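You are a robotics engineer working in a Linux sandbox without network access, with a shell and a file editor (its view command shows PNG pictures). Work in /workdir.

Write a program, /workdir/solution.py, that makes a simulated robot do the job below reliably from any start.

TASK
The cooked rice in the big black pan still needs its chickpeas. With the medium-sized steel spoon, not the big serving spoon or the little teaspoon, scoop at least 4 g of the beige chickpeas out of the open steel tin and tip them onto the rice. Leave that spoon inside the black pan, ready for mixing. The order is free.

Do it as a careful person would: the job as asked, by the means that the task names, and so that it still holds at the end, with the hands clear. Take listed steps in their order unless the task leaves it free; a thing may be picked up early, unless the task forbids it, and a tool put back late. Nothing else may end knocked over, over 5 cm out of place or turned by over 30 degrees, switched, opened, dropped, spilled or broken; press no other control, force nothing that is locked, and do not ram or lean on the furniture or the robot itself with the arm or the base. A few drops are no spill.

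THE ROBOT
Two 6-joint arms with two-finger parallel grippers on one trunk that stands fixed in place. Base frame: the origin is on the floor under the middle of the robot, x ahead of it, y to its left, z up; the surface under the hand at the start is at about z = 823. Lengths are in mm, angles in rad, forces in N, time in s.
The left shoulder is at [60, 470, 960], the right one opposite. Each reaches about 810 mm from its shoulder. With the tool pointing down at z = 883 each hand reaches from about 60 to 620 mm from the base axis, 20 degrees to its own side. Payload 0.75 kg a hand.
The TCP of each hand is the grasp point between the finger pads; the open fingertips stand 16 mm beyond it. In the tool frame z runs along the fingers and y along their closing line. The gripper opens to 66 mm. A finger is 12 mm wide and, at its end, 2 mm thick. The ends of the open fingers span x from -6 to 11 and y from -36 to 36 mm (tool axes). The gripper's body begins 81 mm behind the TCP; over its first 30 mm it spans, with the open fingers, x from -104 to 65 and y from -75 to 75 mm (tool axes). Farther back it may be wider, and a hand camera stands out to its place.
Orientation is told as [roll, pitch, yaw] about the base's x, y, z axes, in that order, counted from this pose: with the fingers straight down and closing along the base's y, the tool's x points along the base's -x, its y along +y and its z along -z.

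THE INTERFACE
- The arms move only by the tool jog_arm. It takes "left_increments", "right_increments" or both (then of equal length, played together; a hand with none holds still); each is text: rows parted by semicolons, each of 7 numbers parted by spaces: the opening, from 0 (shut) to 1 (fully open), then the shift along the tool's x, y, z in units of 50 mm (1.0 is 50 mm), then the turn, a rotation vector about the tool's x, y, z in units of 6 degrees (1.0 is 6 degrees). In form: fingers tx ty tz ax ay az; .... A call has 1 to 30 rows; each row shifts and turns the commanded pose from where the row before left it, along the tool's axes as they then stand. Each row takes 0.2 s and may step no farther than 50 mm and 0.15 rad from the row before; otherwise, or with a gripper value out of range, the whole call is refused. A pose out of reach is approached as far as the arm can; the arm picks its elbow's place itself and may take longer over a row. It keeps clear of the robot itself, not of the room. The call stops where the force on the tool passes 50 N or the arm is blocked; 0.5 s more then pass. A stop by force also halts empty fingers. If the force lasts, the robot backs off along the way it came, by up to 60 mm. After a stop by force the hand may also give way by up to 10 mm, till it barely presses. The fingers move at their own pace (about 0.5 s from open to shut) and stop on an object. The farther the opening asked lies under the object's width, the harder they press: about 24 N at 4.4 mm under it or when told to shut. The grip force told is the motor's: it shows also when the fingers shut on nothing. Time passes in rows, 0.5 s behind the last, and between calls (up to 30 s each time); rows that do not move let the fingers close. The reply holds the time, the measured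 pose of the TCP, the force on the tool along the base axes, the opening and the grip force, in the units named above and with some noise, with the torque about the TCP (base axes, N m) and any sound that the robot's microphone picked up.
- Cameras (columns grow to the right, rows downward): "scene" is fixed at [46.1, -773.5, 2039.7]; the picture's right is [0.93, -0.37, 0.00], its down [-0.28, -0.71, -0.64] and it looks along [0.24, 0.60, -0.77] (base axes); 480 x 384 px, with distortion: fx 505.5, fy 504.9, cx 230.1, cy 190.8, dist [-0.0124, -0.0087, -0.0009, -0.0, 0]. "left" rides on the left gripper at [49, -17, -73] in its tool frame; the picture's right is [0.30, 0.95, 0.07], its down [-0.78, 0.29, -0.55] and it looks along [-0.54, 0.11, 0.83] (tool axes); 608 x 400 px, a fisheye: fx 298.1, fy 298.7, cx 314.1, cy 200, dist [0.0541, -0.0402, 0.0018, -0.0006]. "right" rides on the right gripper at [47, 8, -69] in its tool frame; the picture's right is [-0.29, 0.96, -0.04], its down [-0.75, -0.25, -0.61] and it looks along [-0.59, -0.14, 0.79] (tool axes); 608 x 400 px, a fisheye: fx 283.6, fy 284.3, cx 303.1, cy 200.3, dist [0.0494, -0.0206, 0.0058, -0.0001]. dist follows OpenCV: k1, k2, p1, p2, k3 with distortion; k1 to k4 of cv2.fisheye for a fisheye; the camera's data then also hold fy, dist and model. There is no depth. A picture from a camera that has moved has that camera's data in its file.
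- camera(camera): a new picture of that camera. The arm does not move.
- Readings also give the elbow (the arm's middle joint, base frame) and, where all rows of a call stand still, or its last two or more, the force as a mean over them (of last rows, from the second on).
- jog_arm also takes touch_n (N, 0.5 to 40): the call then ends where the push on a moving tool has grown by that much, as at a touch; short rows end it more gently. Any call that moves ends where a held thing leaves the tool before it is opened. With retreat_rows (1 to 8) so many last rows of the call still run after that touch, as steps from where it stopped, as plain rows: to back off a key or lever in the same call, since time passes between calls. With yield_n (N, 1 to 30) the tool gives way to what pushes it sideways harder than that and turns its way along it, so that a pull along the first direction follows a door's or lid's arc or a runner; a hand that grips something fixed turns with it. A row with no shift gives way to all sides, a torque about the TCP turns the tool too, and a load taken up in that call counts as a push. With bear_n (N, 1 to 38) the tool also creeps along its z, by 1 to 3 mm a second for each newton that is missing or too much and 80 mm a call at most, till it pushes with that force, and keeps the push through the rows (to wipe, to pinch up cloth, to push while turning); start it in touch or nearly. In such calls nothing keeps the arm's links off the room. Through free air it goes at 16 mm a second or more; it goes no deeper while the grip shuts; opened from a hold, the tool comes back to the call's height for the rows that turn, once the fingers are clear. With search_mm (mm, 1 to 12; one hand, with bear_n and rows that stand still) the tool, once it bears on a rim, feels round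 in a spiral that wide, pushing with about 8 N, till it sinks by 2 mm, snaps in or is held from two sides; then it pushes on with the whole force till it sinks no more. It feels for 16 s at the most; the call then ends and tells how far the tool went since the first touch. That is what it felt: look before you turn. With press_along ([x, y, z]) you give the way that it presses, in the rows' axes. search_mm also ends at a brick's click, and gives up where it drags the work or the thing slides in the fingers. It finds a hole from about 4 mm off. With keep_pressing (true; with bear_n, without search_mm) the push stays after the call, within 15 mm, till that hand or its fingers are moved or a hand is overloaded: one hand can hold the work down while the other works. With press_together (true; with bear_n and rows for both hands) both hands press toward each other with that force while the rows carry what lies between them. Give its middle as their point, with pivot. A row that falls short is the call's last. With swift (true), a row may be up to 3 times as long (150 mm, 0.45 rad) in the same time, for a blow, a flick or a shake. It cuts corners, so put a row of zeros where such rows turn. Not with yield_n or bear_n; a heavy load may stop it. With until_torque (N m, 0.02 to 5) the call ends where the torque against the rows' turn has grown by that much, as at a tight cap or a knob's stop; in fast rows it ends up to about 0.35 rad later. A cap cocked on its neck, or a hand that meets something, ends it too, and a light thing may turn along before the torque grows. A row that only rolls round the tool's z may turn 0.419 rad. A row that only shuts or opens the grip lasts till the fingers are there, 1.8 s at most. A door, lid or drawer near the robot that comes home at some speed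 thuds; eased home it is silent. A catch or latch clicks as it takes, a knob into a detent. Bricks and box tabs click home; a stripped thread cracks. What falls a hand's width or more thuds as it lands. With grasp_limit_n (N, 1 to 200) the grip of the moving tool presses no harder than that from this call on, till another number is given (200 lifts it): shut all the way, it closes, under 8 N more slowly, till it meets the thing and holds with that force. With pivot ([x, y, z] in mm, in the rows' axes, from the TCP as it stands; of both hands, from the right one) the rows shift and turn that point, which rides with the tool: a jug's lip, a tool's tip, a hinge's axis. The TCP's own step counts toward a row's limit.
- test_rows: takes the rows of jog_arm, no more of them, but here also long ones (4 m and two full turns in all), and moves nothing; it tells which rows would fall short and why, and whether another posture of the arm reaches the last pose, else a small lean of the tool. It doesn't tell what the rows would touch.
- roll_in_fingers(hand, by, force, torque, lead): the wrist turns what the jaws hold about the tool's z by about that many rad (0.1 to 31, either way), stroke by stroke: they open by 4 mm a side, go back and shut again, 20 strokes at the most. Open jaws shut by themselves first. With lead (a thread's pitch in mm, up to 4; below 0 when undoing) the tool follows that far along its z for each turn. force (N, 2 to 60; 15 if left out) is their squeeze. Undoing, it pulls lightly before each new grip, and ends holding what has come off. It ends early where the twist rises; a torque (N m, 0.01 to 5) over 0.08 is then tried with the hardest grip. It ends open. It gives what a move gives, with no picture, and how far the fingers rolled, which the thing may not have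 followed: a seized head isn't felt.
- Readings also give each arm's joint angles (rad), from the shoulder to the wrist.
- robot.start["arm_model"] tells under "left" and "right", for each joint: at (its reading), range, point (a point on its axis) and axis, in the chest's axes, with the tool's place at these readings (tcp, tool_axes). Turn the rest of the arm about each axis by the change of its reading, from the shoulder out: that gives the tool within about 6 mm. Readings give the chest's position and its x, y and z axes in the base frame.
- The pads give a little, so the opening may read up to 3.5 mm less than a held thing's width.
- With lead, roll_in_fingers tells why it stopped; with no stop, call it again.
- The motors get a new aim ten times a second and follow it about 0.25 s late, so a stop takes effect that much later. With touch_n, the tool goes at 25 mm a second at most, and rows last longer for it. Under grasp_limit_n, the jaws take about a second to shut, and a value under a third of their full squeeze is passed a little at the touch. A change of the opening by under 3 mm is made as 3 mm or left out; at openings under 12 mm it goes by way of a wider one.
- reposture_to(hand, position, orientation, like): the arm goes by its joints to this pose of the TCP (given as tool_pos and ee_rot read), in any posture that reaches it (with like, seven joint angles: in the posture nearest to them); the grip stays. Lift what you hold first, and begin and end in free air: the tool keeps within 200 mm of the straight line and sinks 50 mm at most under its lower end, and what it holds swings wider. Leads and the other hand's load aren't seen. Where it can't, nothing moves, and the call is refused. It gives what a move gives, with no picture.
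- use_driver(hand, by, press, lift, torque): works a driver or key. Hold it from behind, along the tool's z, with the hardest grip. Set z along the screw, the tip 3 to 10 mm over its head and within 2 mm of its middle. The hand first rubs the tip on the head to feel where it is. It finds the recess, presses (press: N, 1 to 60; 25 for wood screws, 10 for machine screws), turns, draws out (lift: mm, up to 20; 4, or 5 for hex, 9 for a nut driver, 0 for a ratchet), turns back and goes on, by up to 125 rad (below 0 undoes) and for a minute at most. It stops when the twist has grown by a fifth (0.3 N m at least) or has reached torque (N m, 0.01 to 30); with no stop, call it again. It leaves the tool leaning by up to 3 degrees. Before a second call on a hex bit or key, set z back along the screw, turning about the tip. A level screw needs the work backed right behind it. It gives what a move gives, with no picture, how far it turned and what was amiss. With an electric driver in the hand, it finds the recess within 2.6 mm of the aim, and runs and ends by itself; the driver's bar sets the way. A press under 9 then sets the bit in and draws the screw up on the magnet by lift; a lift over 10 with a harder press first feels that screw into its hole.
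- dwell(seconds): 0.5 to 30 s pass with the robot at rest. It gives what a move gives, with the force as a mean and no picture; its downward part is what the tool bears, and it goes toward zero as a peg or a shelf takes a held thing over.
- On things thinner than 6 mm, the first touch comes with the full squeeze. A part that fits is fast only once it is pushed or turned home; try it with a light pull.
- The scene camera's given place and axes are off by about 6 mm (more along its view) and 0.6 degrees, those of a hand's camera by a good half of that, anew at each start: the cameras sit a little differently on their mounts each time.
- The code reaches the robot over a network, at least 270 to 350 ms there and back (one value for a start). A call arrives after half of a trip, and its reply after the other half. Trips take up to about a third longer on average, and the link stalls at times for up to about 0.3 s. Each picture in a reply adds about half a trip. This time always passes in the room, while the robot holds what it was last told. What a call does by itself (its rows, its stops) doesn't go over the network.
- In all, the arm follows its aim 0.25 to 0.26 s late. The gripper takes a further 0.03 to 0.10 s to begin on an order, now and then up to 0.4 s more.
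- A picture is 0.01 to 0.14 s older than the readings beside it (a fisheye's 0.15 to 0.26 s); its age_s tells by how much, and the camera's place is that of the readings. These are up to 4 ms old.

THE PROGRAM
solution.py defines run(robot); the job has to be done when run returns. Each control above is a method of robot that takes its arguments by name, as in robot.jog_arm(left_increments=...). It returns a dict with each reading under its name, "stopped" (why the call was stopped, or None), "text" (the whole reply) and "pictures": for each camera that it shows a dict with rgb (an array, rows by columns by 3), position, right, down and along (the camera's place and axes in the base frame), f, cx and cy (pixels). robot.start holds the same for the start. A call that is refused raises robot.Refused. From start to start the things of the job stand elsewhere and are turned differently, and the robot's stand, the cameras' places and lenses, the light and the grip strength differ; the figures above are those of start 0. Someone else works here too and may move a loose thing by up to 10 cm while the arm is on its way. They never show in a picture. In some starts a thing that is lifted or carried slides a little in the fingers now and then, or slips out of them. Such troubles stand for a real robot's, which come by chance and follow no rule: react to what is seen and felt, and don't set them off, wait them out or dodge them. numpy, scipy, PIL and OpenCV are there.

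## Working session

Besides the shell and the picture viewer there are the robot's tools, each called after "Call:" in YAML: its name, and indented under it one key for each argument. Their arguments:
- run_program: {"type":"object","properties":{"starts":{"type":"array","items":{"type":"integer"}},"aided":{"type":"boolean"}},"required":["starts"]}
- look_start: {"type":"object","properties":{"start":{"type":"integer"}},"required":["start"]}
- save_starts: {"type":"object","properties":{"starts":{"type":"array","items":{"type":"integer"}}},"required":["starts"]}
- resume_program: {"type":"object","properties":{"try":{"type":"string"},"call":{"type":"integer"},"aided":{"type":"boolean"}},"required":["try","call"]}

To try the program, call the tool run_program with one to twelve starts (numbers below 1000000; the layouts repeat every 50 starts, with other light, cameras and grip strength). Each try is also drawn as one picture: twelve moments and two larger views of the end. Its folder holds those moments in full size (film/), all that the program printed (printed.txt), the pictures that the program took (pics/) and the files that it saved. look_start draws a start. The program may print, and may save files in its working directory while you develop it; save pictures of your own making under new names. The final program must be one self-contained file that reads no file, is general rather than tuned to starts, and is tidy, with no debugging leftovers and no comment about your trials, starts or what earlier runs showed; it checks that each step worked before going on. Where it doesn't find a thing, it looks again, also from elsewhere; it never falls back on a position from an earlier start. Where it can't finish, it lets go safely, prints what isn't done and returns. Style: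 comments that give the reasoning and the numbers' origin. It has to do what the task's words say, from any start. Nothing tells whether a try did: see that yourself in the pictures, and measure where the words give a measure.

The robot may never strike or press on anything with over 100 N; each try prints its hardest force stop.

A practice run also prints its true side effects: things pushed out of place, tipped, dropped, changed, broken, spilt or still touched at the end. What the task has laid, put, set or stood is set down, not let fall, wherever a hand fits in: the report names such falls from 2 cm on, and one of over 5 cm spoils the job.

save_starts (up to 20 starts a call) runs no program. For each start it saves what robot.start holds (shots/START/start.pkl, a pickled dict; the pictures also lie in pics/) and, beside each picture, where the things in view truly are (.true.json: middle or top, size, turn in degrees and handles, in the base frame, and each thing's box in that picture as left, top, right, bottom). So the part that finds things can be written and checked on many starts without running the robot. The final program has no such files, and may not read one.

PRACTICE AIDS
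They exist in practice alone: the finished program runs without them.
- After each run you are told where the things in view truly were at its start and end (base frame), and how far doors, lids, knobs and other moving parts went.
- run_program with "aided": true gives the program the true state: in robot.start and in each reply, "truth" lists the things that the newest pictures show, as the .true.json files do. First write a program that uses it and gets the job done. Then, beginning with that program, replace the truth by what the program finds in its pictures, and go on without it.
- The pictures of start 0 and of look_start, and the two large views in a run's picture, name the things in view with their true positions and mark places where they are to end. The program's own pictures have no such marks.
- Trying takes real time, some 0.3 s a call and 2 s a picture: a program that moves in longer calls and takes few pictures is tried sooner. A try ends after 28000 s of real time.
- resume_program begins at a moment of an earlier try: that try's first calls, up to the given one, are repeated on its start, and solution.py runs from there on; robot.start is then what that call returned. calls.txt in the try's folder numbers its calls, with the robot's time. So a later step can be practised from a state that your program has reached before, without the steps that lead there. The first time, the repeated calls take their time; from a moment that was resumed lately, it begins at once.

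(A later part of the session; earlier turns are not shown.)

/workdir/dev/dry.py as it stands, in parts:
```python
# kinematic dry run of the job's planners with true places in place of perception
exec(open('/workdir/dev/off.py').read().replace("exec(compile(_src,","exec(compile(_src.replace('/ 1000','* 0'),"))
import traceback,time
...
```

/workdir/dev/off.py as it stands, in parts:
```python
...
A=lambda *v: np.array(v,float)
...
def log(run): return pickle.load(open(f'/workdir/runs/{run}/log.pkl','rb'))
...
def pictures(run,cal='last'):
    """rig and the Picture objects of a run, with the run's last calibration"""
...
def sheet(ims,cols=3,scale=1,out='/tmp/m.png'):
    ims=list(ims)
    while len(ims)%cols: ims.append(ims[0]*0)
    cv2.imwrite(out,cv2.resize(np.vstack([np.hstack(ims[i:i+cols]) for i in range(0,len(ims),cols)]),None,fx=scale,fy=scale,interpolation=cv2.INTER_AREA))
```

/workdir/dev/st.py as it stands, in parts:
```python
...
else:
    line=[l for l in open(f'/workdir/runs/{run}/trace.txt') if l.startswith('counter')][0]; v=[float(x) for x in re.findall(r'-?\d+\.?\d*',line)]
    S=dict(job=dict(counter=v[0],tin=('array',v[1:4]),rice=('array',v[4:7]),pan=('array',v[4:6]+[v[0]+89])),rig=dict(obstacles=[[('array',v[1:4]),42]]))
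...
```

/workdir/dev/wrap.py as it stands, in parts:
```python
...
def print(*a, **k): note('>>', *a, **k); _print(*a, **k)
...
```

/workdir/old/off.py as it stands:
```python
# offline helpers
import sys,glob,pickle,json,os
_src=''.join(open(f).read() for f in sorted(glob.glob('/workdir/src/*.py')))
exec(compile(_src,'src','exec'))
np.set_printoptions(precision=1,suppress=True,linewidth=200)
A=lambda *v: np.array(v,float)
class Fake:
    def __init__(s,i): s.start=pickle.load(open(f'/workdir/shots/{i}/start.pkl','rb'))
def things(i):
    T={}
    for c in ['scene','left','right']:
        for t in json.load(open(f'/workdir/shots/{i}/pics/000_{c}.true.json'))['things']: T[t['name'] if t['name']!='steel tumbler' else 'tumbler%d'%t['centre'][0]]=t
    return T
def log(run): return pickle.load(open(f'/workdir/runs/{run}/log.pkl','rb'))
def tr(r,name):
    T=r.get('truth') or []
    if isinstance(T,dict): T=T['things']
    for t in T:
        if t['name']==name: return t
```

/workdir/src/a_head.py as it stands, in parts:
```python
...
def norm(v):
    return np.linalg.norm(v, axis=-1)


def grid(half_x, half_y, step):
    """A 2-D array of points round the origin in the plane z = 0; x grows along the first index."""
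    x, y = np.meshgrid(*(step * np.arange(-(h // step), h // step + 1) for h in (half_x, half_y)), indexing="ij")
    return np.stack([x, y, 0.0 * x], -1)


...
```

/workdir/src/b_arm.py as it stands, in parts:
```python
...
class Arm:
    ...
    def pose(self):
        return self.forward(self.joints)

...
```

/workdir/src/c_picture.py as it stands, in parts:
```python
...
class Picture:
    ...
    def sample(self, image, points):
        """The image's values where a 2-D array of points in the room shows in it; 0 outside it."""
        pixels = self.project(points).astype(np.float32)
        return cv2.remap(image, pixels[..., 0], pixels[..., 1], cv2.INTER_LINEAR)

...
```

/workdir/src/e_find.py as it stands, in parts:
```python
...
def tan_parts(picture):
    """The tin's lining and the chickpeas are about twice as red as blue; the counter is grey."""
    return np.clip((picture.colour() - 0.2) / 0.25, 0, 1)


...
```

View /tmp/m.png

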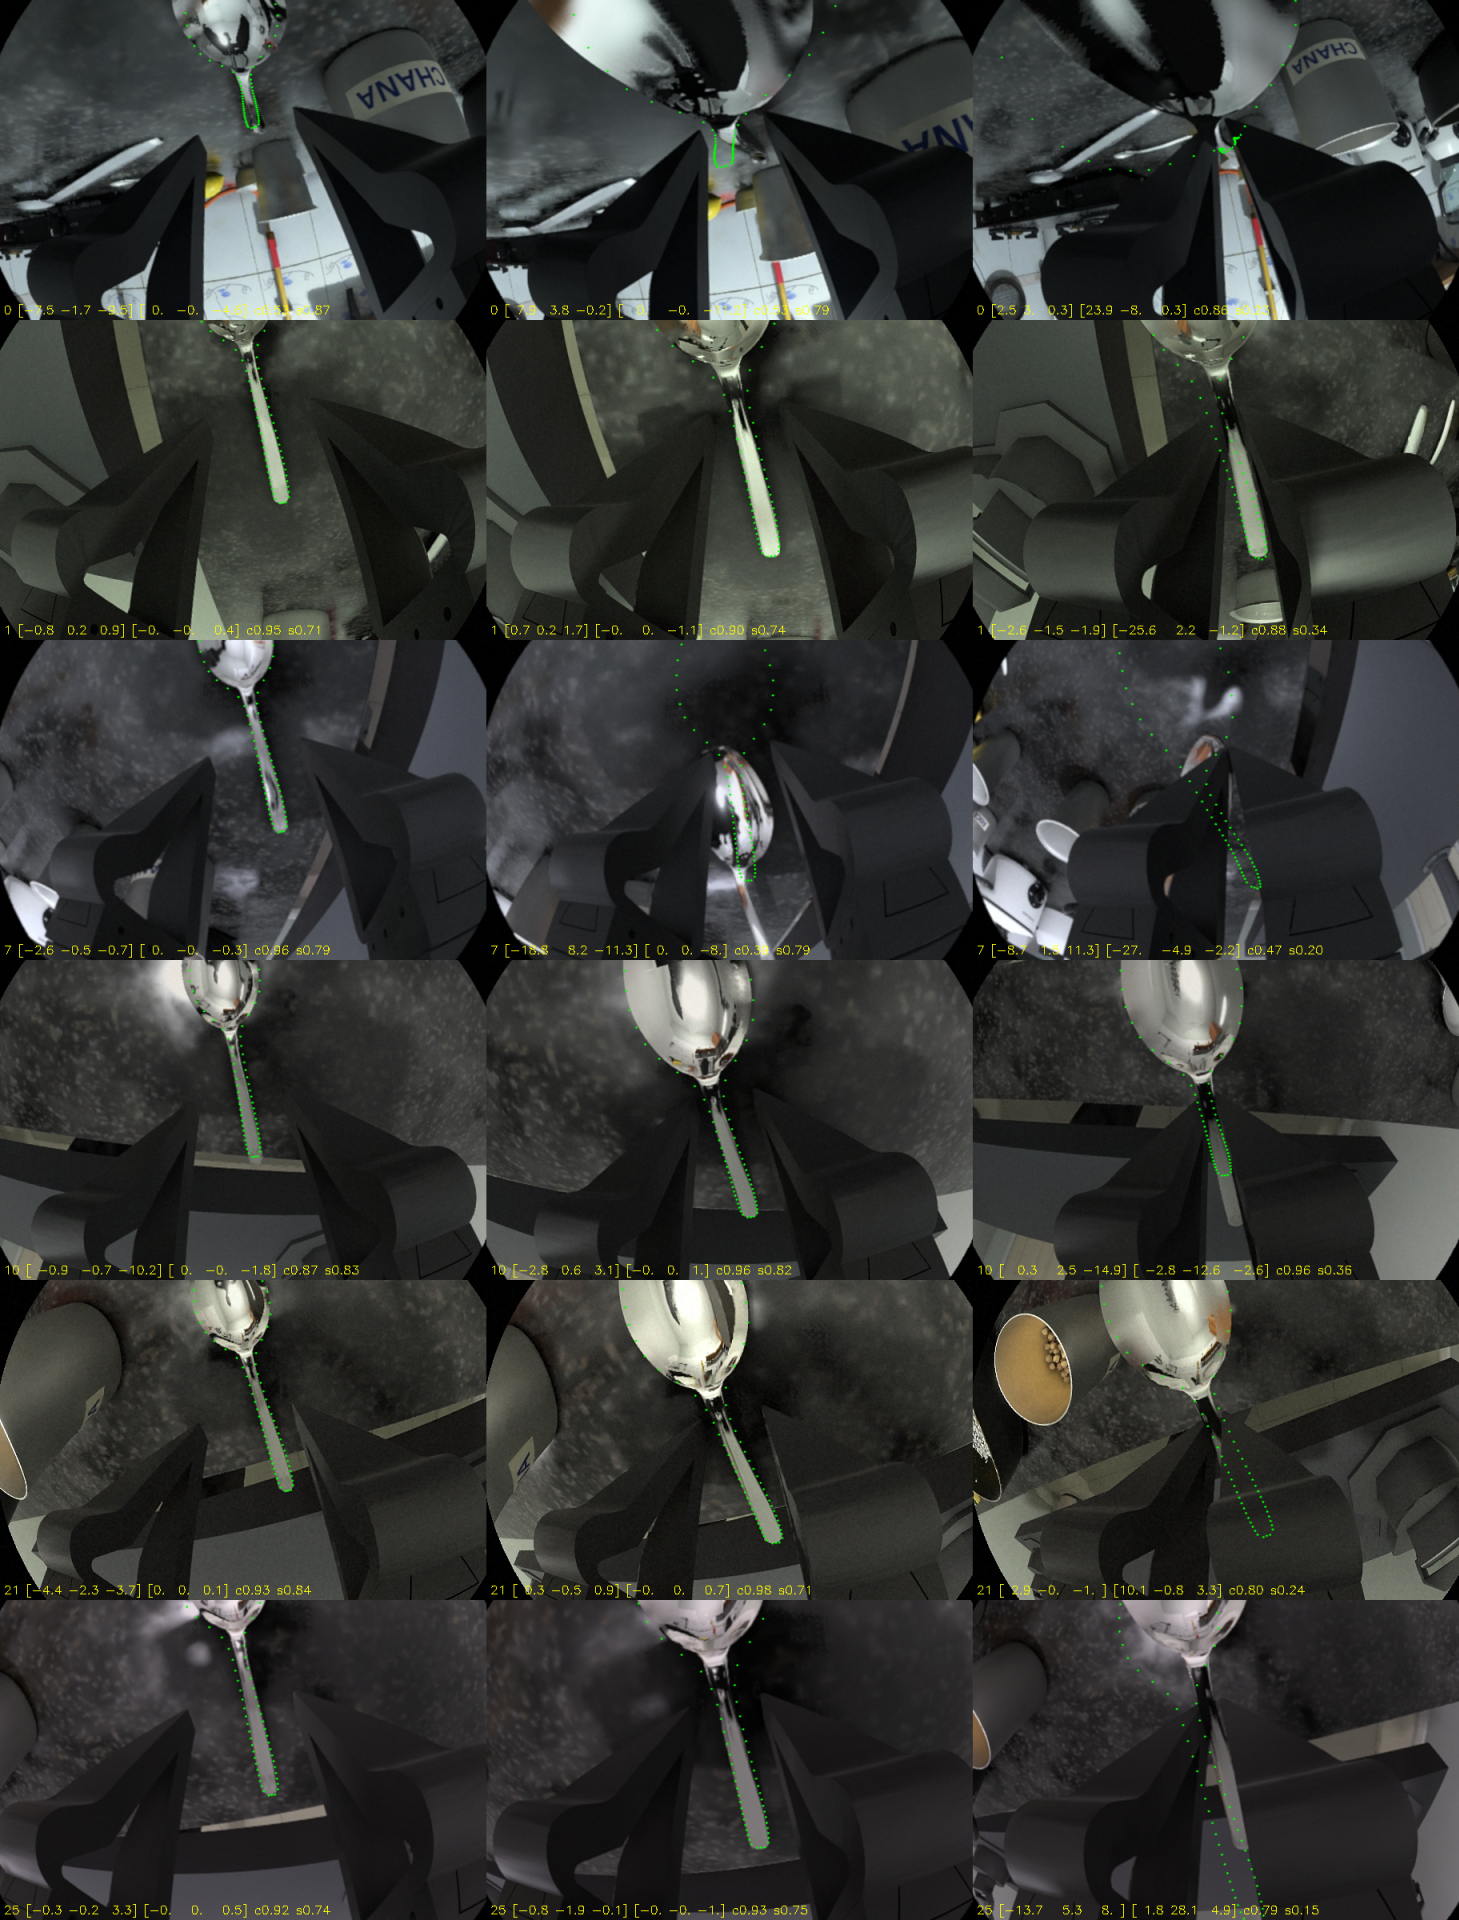

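```bash
cd /workdir && cat dev/dry.py; cat > /tmp/k.py <<'EOF'
exec(open('/workdir/dev/off.py').read())
import re
ims=[]
for s in (0,1,7,10,21,25):
    run=f'016_start{s}'; rig,Ps=pictures(run)
    line=[l for l in open(f'/workdir/runs/{run}/trace.txt') if l.startswith('counter')][0]; v=[float(x) for x in re.findall(r'-?\d+\.?\d*',line)]; rice=A(*v[4:7])
    for P in Ps:
        if 'watch' in P.tag and (s not in (0,7) or P.n<50):
            pts=grid(140,140,1)+rice+4*Z; inside=norm(pts-rice)<130
            rgb=np.log(cv2.GaussianBlur(P.rgb,(0,0),0.8)+8); pl=P.sample(rgb,pts); core=(norm(pts-rice)<100)&(P.sample(P.clear,pts)>0.9)
            rb=pl[...,0]-pl[...,2]; rg=pl[...,0]-pl[...,1]; rb-=np.median(rb[core]); rg-=np.median(rg[core]); br=pl[...,0]-np.median(pl[...,0][core])
            m=(rb>0.3)&(rg>0.1)&inside&(br>-1.1); m2=(P.sample(tan_parts(P),pts)>0.5)&inside; m3=m2&(br>-1.1)
            v=rice-P.pose.at; c=abs(v[2])/norm(v)
            im=P.sample(P.rgb,pts)[...,::-1].astype(np.uint8); im=cv2.resize(im,None,fx=1.3,fy=1.3,interpolation=cv2.INTER_CUBIC)
            cv2.putText(im,f'{s}: {m.sum()*c/50:.1f} {m2.sum()*c/50:.1f} {m3.sum()*c/50:.1f}',(3,14),0,0.5,(0,255,255),1); ims.append(im)
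            if m.sum()>100: print(s,np.percentile(rb[m],[20,50,80]).round(2).tolist(),np.percentile(rg[m],[20,50,80]).round(2).tolist())
sheet(ims,5)
EOF
OMP_NUM_THREADS=1 python /tmp/k.py | cut -c1-150
```

```text
# kinematic dry run of the job's planners with true places in place of perception
exec(open('/workdir/dev/off.py').read().replace("exec(compile(_src,","exec(compile(_src.replace('/ 1000','* 0'),"))
import traceback,time
class Dry:
    Refused=RuntimeError
    def __init__(s,i): s.start=Fake(i).start; s.r=dict(s.start); s.t=0; s.worst={}
    def jog_arm(s,**kw):
        side='left' if 'left_increments' in kw else 'right'; arm=getattr(s.rig,side); other=s.rig.left if side=='right' else s.rig.right
        f=sys._getframe(1); names=[]
        while f: names.append(f.f_code.co_name); f=f.f_back
        P=arm.pose; tree=KDTree(other.pose@HAND_POINTS)
        for row in kw[side+'_increments'].split(';'):
            v=np.array(row.split(),float); P=P@shift(v[1:4]*50)@turn(v[4:]*np.pi/30); s.t+=0.2
            tag=[n for n in names if n in ('pick_up','regrasp','scoop','pour','watch','lay_spoon','work')][0]
            B=arm.body(P) if 'swing' in names else P@HAND_POINTS
            for k,c in (('obs',s.rig.clearance(B)),('hand',tree.query(P@HAND_POINTS[len(HAND_POINTS)*0+12:])[0].min())):
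                if (k=='hand' and 'swing' in names or k=='obs' and (tag!='lay_spoon' or 'swing' in names)) and c<s.worst.get(k,(999,))[0]: s.worst[k]=(round(c),tag,'swing' in names)
        q=arm.aim.copy(); s.r=dict(s.r,stopped=None,text=''); s.t+=0.9
        s.r[side+'_opening']=max(v[0]*66,2); s.r[side+'_joint angles']=np.insert(q*[-1,1,1,-1,1,-1] if side=='left' else q,2,0)
        return s.r
Arm.look=lambda s: None
NOTES=[]
def note(*a): NOTES.append(' '.join(map(str,a)).replace('np.float64',''))
def setup(i,moved=None):
    global fit_spoon,find_rounds
    T=things(i); d=Dry(i); job=Job(d); d.rig=job.rig; z0=T['chickpea tin']['foot_top_z'][0]
    S=shift([*T['spoon']['centre'][:2],z0])@turn(T['spoon']['yaw']*DEG*Z)
    def survey():
        job.left.park(); job.right.swing(view_pose(240,-270,1130)); d.worst={}
        job.counter=z0; job.tin=A(*T['chickpea tin']['centre'][:2],z0+100); job.pan=A(*T['black cooking pan']['centre'][:2],z0+89); job.rice=job.pan-47*Z
        job.rig.obstacles=[(job.tin,42),(job.pan+25*Z,189)]+[(A(*t['centre'][:2],z0+92),37) for k,t in T.items() if k.startswith('tumbler')]
    job.survey=survey; job.spot_spoon=lambda p:S
    fit_spoon=lambda p,g,d:(g,1,1); find_rounds=lambda *a:[job.tin]
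    return job,d
if __name__=='__main__':
    for i in eval(sys.argv[1]):
        NOTES.clear(); job,d=setup(i); t=time.time()
        try: job.work(); print(i,'ok',round(d.t),d.worst,round(time.time()-t))
        except Exception as e: print(i,'FAIL',repr(e),[(f.name,f.lineno) for f in traceback.extract_tb(e.__traceback__)][2:])
        if len(sys.argv)>2: print('    '+'\n    '.join(n for n in dict.fromkeys(NOTES) if not n.startswith(('close','tin seen'))))
1 [0.4, 0.49, 0.55] [0.13, 0.15, 0.18]
10 [0.38, 0.46, 0.54] [0.14, 0.18, 0.22]
10 [0.4, 0.49, 0.56] [0.15, 0.19, 0.24]
21 [0.37, 0.43, 0.48] [0.15, 0.18, 0.21]
21 [0.39, 0.46, 0.5] [0.16, 0.19, 0.22]
21 [0.38, 0.44, 0.5] [0.16, 0.19, 0.21]
25 [0.39, 0.46, 0.52] [0.13, 0.15, 0.18]
25 [0.39, 0.46, 0.52] [0.13, 0.15, 0.18]
```

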